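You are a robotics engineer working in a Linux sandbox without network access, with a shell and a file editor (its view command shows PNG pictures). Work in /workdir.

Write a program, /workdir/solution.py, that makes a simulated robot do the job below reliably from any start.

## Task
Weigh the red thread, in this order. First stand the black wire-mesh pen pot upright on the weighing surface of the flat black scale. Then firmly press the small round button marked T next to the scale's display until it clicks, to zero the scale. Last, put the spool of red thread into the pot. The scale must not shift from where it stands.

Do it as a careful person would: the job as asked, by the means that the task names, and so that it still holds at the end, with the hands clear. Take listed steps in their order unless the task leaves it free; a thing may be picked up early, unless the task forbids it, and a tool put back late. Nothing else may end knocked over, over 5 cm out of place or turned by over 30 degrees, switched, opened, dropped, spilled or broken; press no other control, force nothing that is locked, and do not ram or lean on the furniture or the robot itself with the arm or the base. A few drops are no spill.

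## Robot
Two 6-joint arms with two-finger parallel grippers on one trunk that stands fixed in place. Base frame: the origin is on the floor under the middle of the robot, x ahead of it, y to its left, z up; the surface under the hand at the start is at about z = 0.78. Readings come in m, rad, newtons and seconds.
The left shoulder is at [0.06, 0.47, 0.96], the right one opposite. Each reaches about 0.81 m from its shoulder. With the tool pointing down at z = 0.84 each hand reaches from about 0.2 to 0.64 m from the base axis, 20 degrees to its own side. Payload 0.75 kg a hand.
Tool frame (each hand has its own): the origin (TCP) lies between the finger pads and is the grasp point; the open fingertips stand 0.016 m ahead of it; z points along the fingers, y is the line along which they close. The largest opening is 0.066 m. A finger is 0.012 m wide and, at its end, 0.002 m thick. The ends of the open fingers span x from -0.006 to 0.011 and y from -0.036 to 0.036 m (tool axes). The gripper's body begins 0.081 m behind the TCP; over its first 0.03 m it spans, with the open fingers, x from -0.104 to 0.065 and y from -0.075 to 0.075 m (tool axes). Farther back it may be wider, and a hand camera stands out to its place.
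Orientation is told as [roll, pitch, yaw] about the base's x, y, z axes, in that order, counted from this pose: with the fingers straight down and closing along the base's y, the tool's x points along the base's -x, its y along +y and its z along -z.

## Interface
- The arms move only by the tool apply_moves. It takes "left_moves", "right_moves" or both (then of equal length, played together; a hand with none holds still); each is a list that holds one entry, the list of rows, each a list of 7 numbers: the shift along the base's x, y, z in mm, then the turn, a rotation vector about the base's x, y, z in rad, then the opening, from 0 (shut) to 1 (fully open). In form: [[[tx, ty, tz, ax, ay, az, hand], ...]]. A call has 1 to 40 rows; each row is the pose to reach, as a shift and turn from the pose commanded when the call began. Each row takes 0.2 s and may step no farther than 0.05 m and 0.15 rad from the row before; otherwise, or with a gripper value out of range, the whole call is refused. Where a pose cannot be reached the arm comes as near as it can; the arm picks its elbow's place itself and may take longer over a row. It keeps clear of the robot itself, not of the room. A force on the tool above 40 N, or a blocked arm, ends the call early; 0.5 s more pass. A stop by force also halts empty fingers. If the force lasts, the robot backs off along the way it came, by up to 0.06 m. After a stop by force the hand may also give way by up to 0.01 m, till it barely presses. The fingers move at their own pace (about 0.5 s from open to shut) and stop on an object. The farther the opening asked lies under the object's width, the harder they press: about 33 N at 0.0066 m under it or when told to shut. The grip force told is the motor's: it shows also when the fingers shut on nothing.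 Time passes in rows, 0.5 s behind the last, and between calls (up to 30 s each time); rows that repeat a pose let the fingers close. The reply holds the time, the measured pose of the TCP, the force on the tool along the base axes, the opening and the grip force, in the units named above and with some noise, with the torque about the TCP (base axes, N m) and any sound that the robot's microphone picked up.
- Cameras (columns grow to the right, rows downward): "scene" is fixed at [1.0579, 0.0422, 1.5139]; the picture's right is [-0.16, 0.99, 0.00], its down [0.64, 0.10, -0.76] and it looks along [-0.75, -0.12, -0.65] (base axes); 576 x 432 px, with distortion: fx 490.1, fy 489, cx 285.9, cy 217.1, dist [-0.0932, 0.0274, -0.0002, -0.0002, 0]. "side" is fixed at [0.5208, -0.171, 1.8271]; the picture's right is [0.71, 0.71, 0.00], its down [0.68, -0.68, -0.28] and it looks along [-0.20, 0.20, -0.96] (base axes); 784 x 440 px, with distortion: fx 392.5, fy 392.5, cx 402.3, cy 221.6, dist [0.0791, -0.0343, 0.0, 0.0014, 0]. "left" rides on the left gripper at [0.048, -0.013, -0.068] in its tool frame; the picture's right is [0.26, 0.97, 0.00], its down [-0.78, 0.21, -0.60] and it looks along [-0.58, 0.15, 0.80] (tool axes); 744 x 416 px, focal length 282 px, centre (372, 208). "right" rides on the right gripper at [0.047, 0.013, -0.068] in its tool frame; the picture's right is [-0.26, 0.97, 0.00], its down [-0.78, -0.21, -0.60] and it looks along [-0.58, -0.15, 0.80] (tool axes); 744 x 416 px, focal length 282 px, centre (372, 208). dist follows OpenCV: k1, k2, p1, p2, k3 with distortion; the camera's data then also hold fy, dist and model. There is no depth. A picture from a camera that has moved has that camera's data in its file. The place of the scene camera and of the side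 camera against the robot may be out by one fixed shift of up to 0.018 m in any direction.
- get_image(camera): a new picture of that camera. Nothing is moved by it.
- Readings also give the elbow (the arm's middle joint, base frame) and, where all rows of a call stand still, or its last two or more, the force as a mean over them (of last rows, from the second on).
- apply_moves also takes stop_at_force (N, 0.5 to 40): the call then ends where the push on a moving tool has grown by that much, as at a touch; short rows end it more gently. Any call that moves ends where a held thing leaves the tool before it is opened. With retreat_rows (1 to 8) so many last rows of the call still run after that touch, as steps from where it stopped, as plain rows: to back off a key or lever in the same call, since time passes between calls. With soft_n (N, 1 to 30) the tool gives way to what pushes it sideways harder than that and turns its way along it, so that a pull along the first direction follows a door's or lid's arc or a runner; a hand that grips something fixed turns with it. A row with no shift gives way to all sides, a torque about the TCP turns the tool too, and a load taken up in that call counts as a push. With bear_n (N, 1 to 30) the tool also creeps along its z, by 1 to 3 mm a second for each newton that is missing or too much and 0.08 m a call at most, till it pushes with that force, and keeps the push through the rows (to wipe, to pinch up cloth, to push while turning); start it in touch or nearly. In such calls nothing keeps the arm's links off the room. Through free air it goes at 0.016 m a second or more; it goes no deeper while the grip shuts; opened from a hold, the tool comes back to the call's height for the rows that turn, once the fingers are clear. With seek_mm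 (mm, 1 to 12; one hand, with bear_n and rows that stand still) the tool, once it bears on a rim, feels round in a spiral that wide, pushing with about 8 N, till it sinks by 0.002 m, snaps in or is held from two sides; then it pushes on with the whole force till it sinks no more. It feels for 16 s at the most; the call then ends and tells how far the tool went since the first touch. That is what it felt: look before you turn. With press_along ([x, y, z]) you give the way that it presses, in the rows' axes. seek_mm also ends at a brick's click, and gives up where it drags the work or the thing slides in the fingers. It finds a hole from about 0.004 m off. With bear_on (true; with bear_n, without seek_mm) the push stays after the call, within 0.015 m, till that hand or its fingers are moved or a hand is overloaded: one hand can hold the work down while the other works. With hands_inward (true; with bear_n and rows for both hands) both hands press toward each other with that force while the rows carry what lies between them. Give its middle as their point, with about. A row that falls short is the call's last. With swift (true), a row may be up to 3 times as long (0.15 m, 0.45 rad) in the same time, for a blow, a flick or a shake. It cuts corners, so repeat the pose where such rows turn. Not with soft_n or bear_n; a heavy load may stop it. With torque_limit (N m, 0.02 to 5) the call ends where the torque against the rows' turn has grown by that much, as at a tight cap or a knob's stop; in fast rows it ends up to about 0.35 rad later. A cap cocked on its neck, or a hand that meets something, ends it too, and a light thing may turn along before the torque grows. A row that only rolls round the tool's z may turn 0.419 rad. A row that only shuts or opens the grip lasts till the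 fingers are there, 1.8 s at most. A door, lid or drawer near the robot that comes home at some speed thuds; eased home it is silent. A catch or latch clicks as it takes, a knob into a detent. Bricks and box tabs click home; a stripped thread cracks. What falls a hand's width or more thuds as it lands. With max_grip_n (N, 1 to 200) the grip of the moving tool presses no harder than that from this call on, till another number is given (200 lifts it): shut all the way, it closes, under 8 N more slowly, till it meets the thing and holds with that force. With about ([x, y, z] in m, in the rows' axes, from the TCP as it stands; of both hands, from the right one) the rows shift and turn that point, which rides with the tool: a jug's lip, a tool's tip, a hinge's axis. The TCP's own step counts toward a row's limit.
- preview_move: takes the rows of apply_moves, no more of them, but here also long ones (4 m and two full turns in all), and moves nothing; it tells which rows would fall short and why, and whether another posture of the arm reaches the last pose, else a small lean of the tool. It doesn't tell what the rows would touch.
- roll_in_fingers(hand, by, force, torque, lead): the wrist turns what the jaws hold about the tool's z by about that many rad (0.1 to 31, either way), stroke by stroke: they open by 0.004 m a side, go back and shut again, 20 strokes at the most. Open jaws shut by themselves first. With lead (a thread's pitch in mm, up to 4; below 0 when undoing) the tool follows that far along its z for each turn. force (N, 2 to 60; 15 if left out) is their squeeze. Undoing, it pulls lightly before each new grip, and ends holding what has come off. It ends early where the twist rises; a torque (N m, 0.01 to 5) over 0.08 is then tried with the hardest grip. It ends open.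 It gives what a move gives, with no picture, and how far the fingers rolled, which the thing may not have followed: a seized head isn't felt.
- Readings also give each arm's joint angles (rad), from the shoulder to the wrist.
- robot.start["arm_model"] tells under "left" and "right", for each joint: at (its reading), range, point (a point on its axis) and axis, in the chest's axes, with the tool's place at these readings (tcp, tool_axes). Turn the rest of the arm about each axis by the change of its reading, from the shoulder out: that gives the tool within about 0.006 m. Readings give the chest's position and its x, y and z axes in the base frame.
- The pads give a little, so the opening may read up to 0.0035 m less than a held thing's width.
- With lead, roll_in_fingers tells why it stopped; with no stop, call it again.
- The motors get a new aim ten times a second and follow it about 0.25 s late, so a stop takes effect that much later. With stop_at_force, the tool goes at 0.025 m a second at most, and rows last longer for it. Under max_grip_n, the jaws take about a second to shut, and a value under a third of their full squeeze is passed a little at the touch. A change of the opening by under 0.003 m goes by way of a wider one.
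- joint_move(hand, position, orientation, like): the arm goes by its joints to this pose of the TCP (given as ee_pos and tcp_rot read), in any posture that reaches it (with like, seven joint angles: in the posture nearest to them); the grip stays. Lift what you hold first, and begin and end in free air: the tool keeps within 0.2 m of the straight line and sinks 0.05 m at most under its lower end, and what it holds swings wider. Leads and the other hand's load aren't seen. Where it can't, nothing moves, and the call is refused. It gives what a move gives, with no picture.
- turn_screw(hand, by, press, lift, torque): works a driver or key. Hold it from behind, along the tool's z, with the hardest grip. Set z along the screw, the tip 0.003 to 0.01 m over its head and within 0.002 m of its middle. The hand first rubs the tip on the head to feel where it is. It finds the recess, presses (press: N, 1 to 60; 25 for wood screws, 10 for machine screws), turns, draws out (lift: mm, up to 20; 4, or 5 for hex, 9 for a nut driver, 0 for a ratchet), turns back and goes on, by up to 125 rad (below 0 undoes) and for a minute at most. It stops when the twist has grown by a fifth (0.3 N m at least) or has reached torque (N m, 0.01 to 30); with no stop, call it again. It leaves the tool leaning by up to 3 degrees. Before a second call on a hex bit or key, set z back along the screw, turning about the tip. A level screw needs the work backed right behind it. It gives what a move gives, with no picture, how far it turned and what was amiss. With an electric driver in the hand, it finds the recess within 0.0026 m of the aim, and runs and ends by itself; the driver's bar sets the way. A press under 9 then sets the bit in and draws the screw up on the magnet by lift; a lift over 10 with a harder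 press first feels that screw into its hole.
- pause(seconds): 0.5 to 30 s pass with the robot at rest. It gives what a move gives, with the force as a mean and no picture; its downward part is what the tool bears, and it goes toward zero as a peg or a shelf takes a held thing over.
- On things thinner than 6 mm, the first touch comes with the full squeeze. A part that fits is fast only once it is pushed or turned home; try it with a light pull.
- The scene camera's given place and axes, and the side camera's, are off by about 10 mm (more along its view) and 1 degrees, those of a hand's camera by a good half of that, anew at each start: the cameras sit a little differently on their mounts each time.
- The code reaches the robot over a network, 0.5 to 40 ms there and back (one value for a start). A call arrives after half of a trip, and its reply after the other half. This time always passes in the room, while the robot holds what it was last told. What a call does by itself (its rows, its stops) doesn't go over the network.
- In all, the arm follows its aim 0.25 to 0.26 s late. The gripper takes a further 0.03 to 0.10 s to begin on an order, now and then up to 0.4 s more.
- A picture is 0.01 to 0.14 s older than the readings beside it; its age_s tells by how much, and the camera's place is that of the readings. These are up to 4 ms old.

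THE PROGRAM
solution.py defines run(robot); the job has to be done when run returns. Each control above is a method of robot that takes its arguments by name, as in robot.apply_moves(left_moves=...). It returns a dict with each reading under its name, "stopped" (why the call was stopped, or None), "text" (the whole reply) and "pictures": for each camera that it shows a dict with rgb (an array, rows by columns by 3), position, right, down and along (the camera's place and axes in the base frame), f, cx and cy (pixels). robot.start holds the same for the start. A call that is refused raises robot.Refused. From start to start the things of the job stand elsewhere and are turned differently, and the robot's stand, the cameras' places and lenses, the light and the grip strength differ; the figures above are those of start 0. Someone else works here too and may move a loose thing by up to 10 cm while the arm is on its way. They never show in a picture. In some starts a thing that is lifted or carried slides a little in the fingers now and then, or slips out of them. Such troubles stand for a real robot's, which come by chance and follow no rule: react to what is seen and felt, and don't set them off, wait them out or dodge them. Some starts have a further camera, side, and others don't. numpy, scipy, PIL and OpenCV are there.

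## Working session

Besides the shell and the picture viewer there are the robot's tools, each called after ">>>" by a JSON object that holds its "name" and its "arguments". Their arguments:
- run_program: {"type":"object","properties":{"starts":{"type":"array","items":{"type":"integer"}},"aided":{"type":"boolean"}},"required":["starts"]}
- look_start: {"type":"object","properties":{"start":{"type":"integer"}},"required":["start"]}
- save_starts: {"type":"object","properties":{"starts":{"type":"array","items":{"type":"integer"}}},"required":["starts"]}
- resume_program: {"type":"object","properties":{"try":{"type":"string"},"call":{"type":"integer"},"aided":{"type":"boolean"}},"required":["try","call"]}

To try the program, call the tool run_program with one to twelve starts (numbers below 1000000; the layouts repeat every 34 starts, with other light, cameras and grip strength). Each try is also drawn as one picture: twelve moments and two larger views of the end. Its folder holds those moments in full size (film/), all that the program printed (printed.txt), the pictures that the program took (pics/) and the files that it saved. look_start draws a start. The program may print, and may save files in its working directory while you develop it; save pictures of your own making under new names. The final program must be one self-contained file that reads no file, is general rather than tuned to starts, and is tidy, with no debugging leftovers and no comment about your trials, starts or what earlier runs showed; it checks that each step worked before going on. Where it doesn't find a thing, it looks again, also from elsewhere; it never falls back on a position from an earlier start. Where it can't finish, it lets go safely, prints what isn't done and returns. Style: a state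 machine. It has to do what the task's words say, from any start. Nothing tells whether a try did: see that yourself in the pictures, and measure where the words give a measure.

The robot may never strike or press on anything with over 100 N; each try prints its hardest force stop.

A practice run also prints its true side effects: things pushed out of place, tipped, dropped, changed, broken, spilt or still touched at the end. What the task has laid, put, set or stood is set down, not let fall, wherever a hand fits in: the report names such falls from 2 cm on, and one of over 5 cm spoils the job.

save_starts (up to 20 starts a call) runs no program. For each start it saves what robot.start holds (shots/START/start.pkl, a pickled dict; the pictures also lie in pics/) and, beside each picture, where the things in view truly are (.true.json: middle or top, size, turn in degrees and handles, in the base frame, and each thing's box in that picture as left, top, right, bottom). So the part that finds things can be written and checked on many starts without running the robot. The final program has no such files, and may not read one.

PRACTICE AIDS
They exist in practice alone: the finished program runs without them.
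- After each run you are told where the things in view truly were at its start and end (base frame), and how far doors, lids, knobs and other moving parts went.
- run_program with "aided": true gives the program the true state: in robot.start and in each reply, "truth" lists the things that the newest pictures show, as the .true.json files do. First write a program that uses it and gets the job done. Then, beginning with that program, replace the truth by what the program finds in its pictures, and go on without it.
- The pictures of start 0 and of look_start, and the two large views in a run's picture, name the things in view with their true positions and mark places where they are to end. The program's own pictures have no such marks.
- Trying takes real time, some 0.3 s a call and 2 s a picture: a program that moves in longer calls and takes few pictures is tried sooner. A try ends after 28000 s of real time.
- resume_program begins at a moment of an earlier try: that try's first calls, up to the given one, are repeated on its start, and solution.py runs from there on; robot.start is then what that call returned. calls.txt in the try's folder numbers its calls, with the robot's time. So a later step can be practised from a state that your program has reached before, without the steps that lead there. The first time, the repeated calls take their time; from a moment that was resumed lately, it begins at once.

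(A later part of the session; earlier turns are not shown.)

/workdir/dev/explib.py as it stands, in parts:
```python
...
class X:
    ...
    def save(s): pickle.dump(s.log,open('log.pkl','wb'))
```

View /workdir/view/postpress_204025.png

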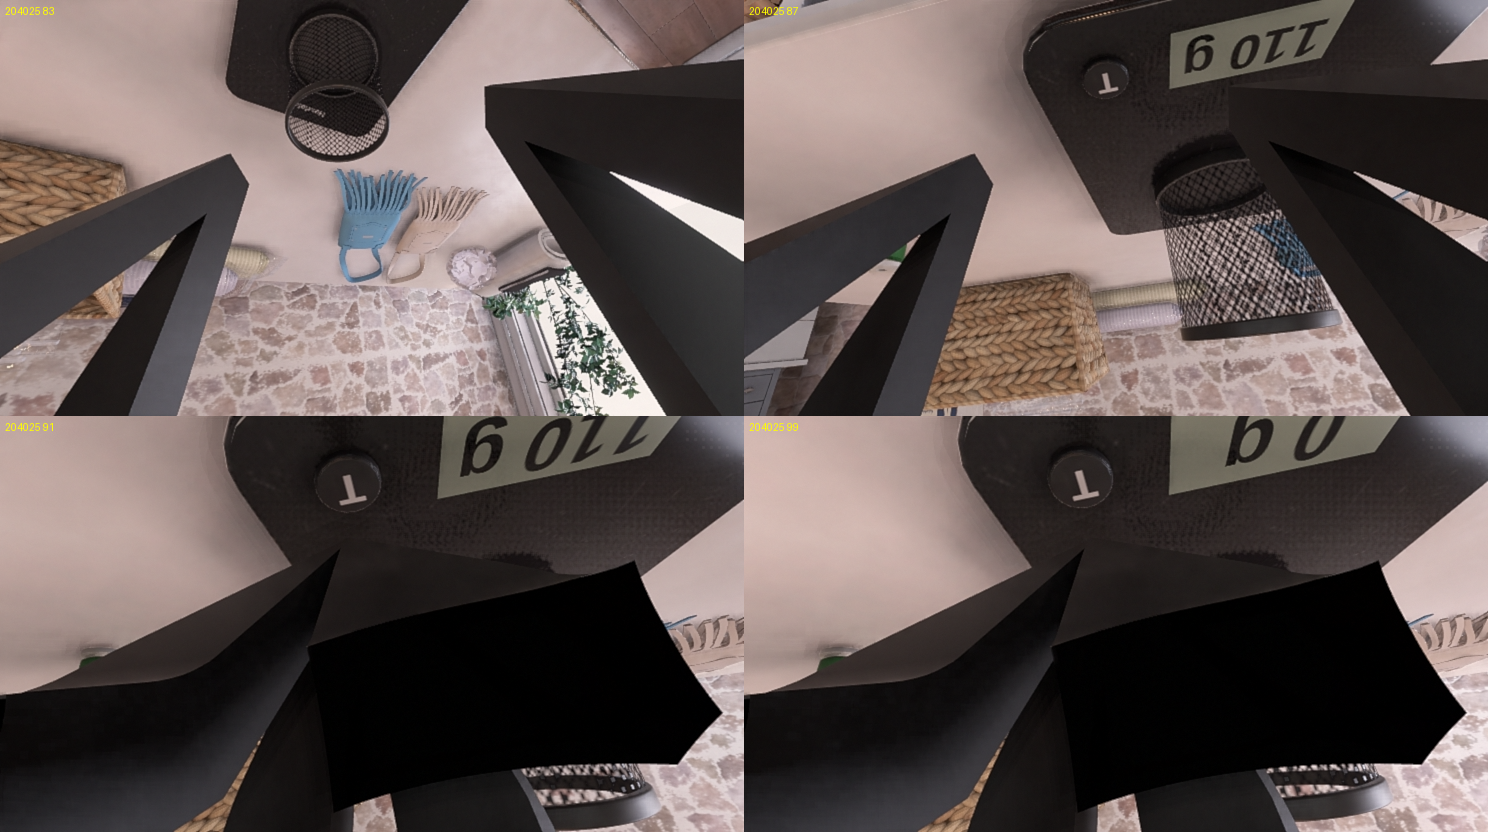

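View /workdir/view/postpress_238018.png

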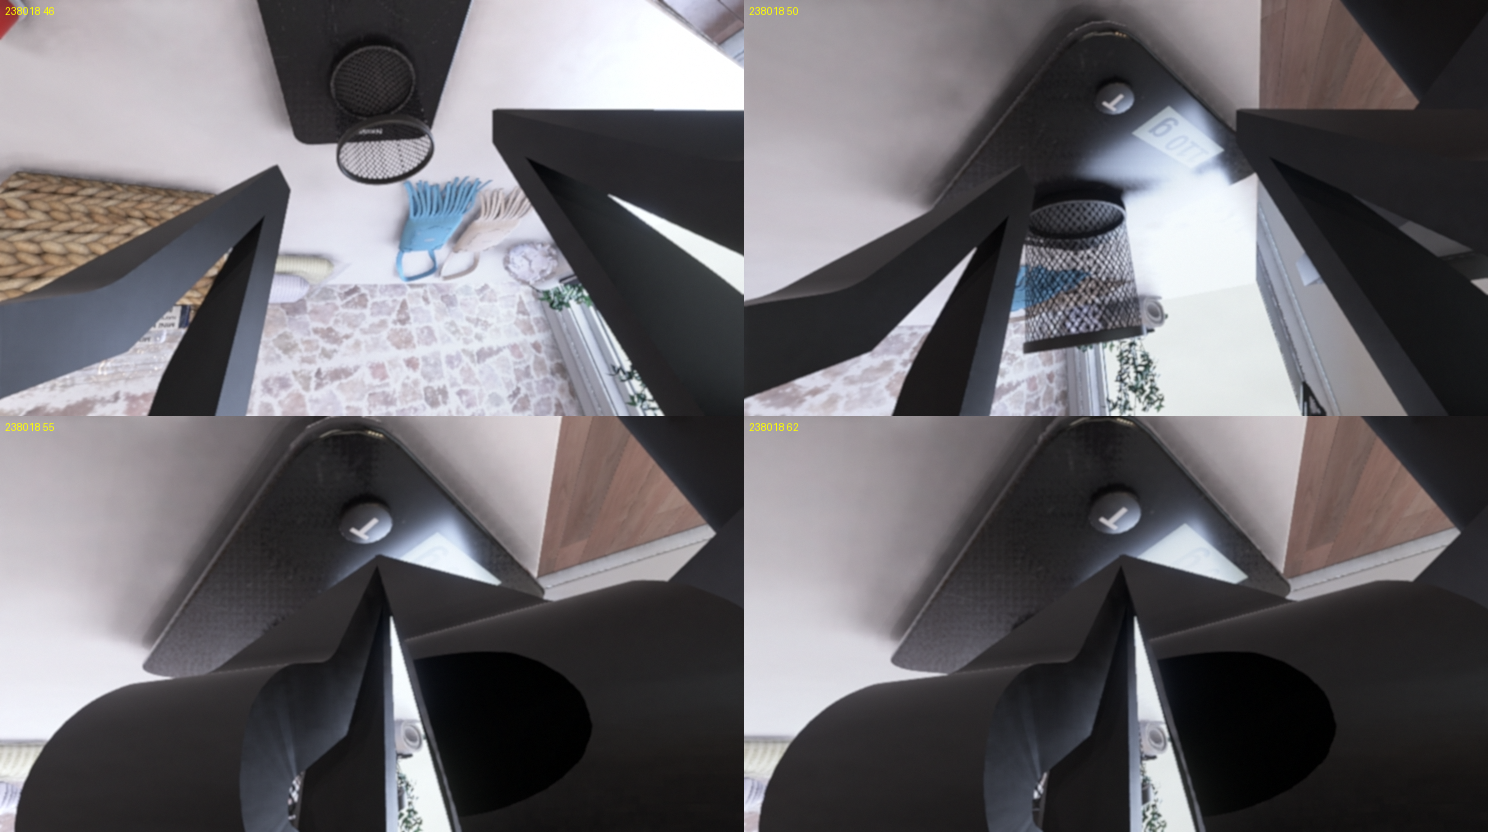

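View /workdir/view/postpress_612022.png

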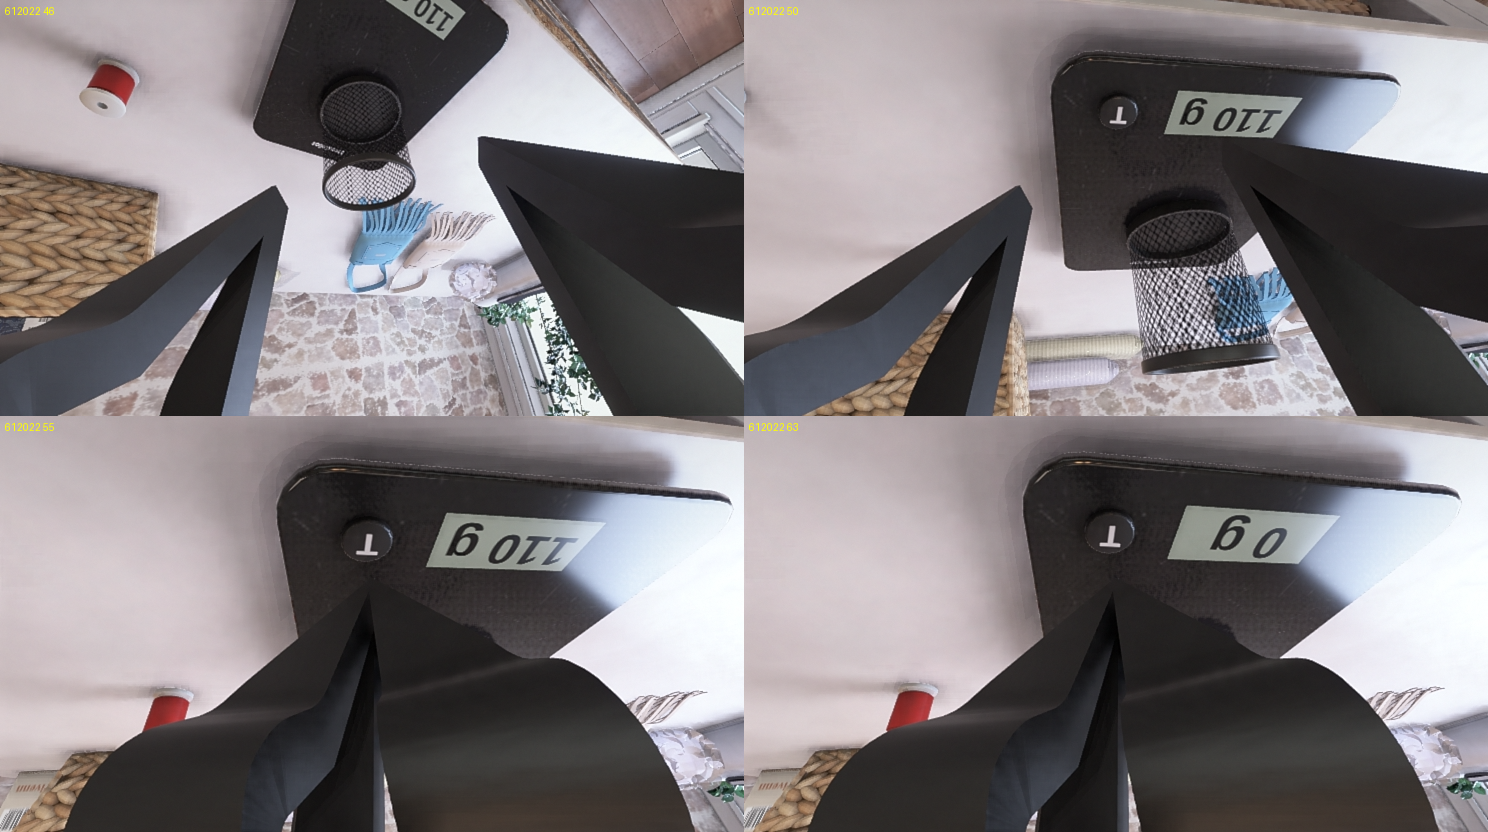

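```bash
cd /workdir && python3 - <<'E'
from PIL import Image, ImageDraw
W,H=744,416
ns=[66,69,83,85,99,101]
im=Image.new('RGB',(W*2,H*3))
for i,n in enumerate(ns):
    p=Image.open(f'runs/024_start238018/pics/{n:03d}_right.png').convert('RGB').resize((W,H))
    ImageDraw.Draw(p).text((5,5),f'{n}',fill=(255,255,0))
    im.paste(p,((i%2)*W,(i//2)*H))
im.save('view/later_238018.png')
E
```

```text
(no output)
```

View /workdir/view/later_238018.png

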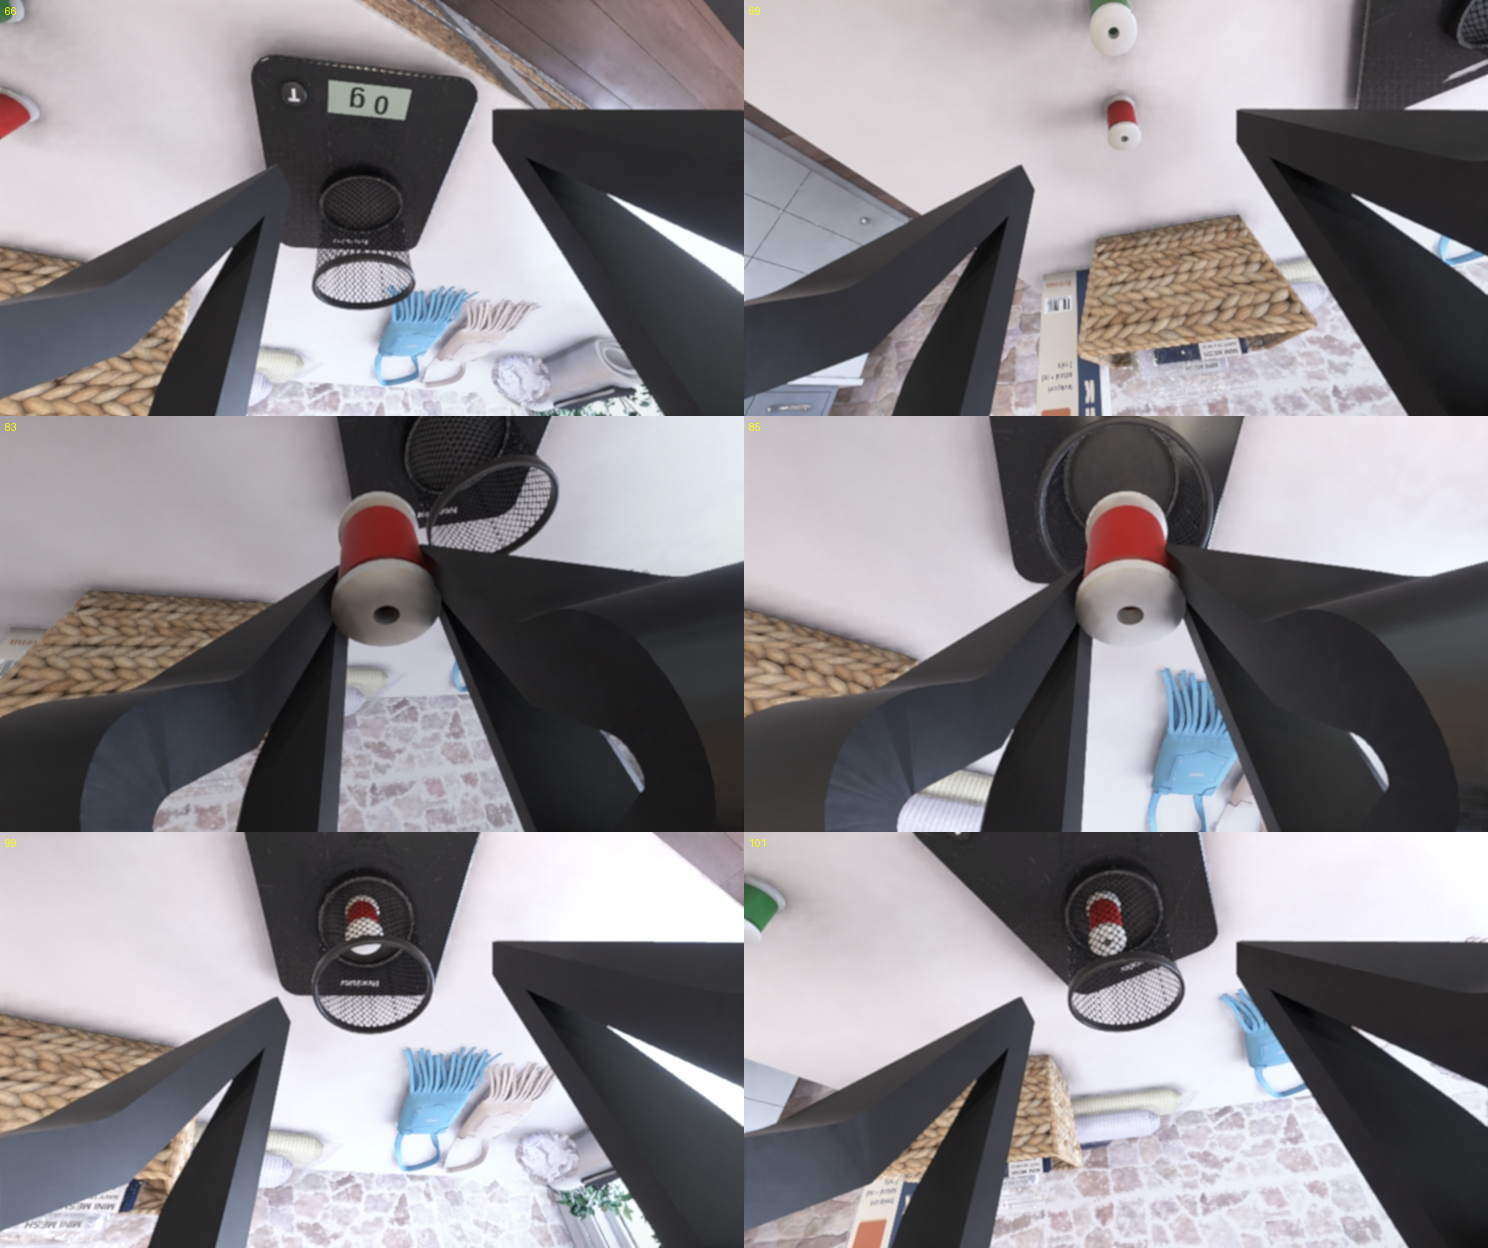

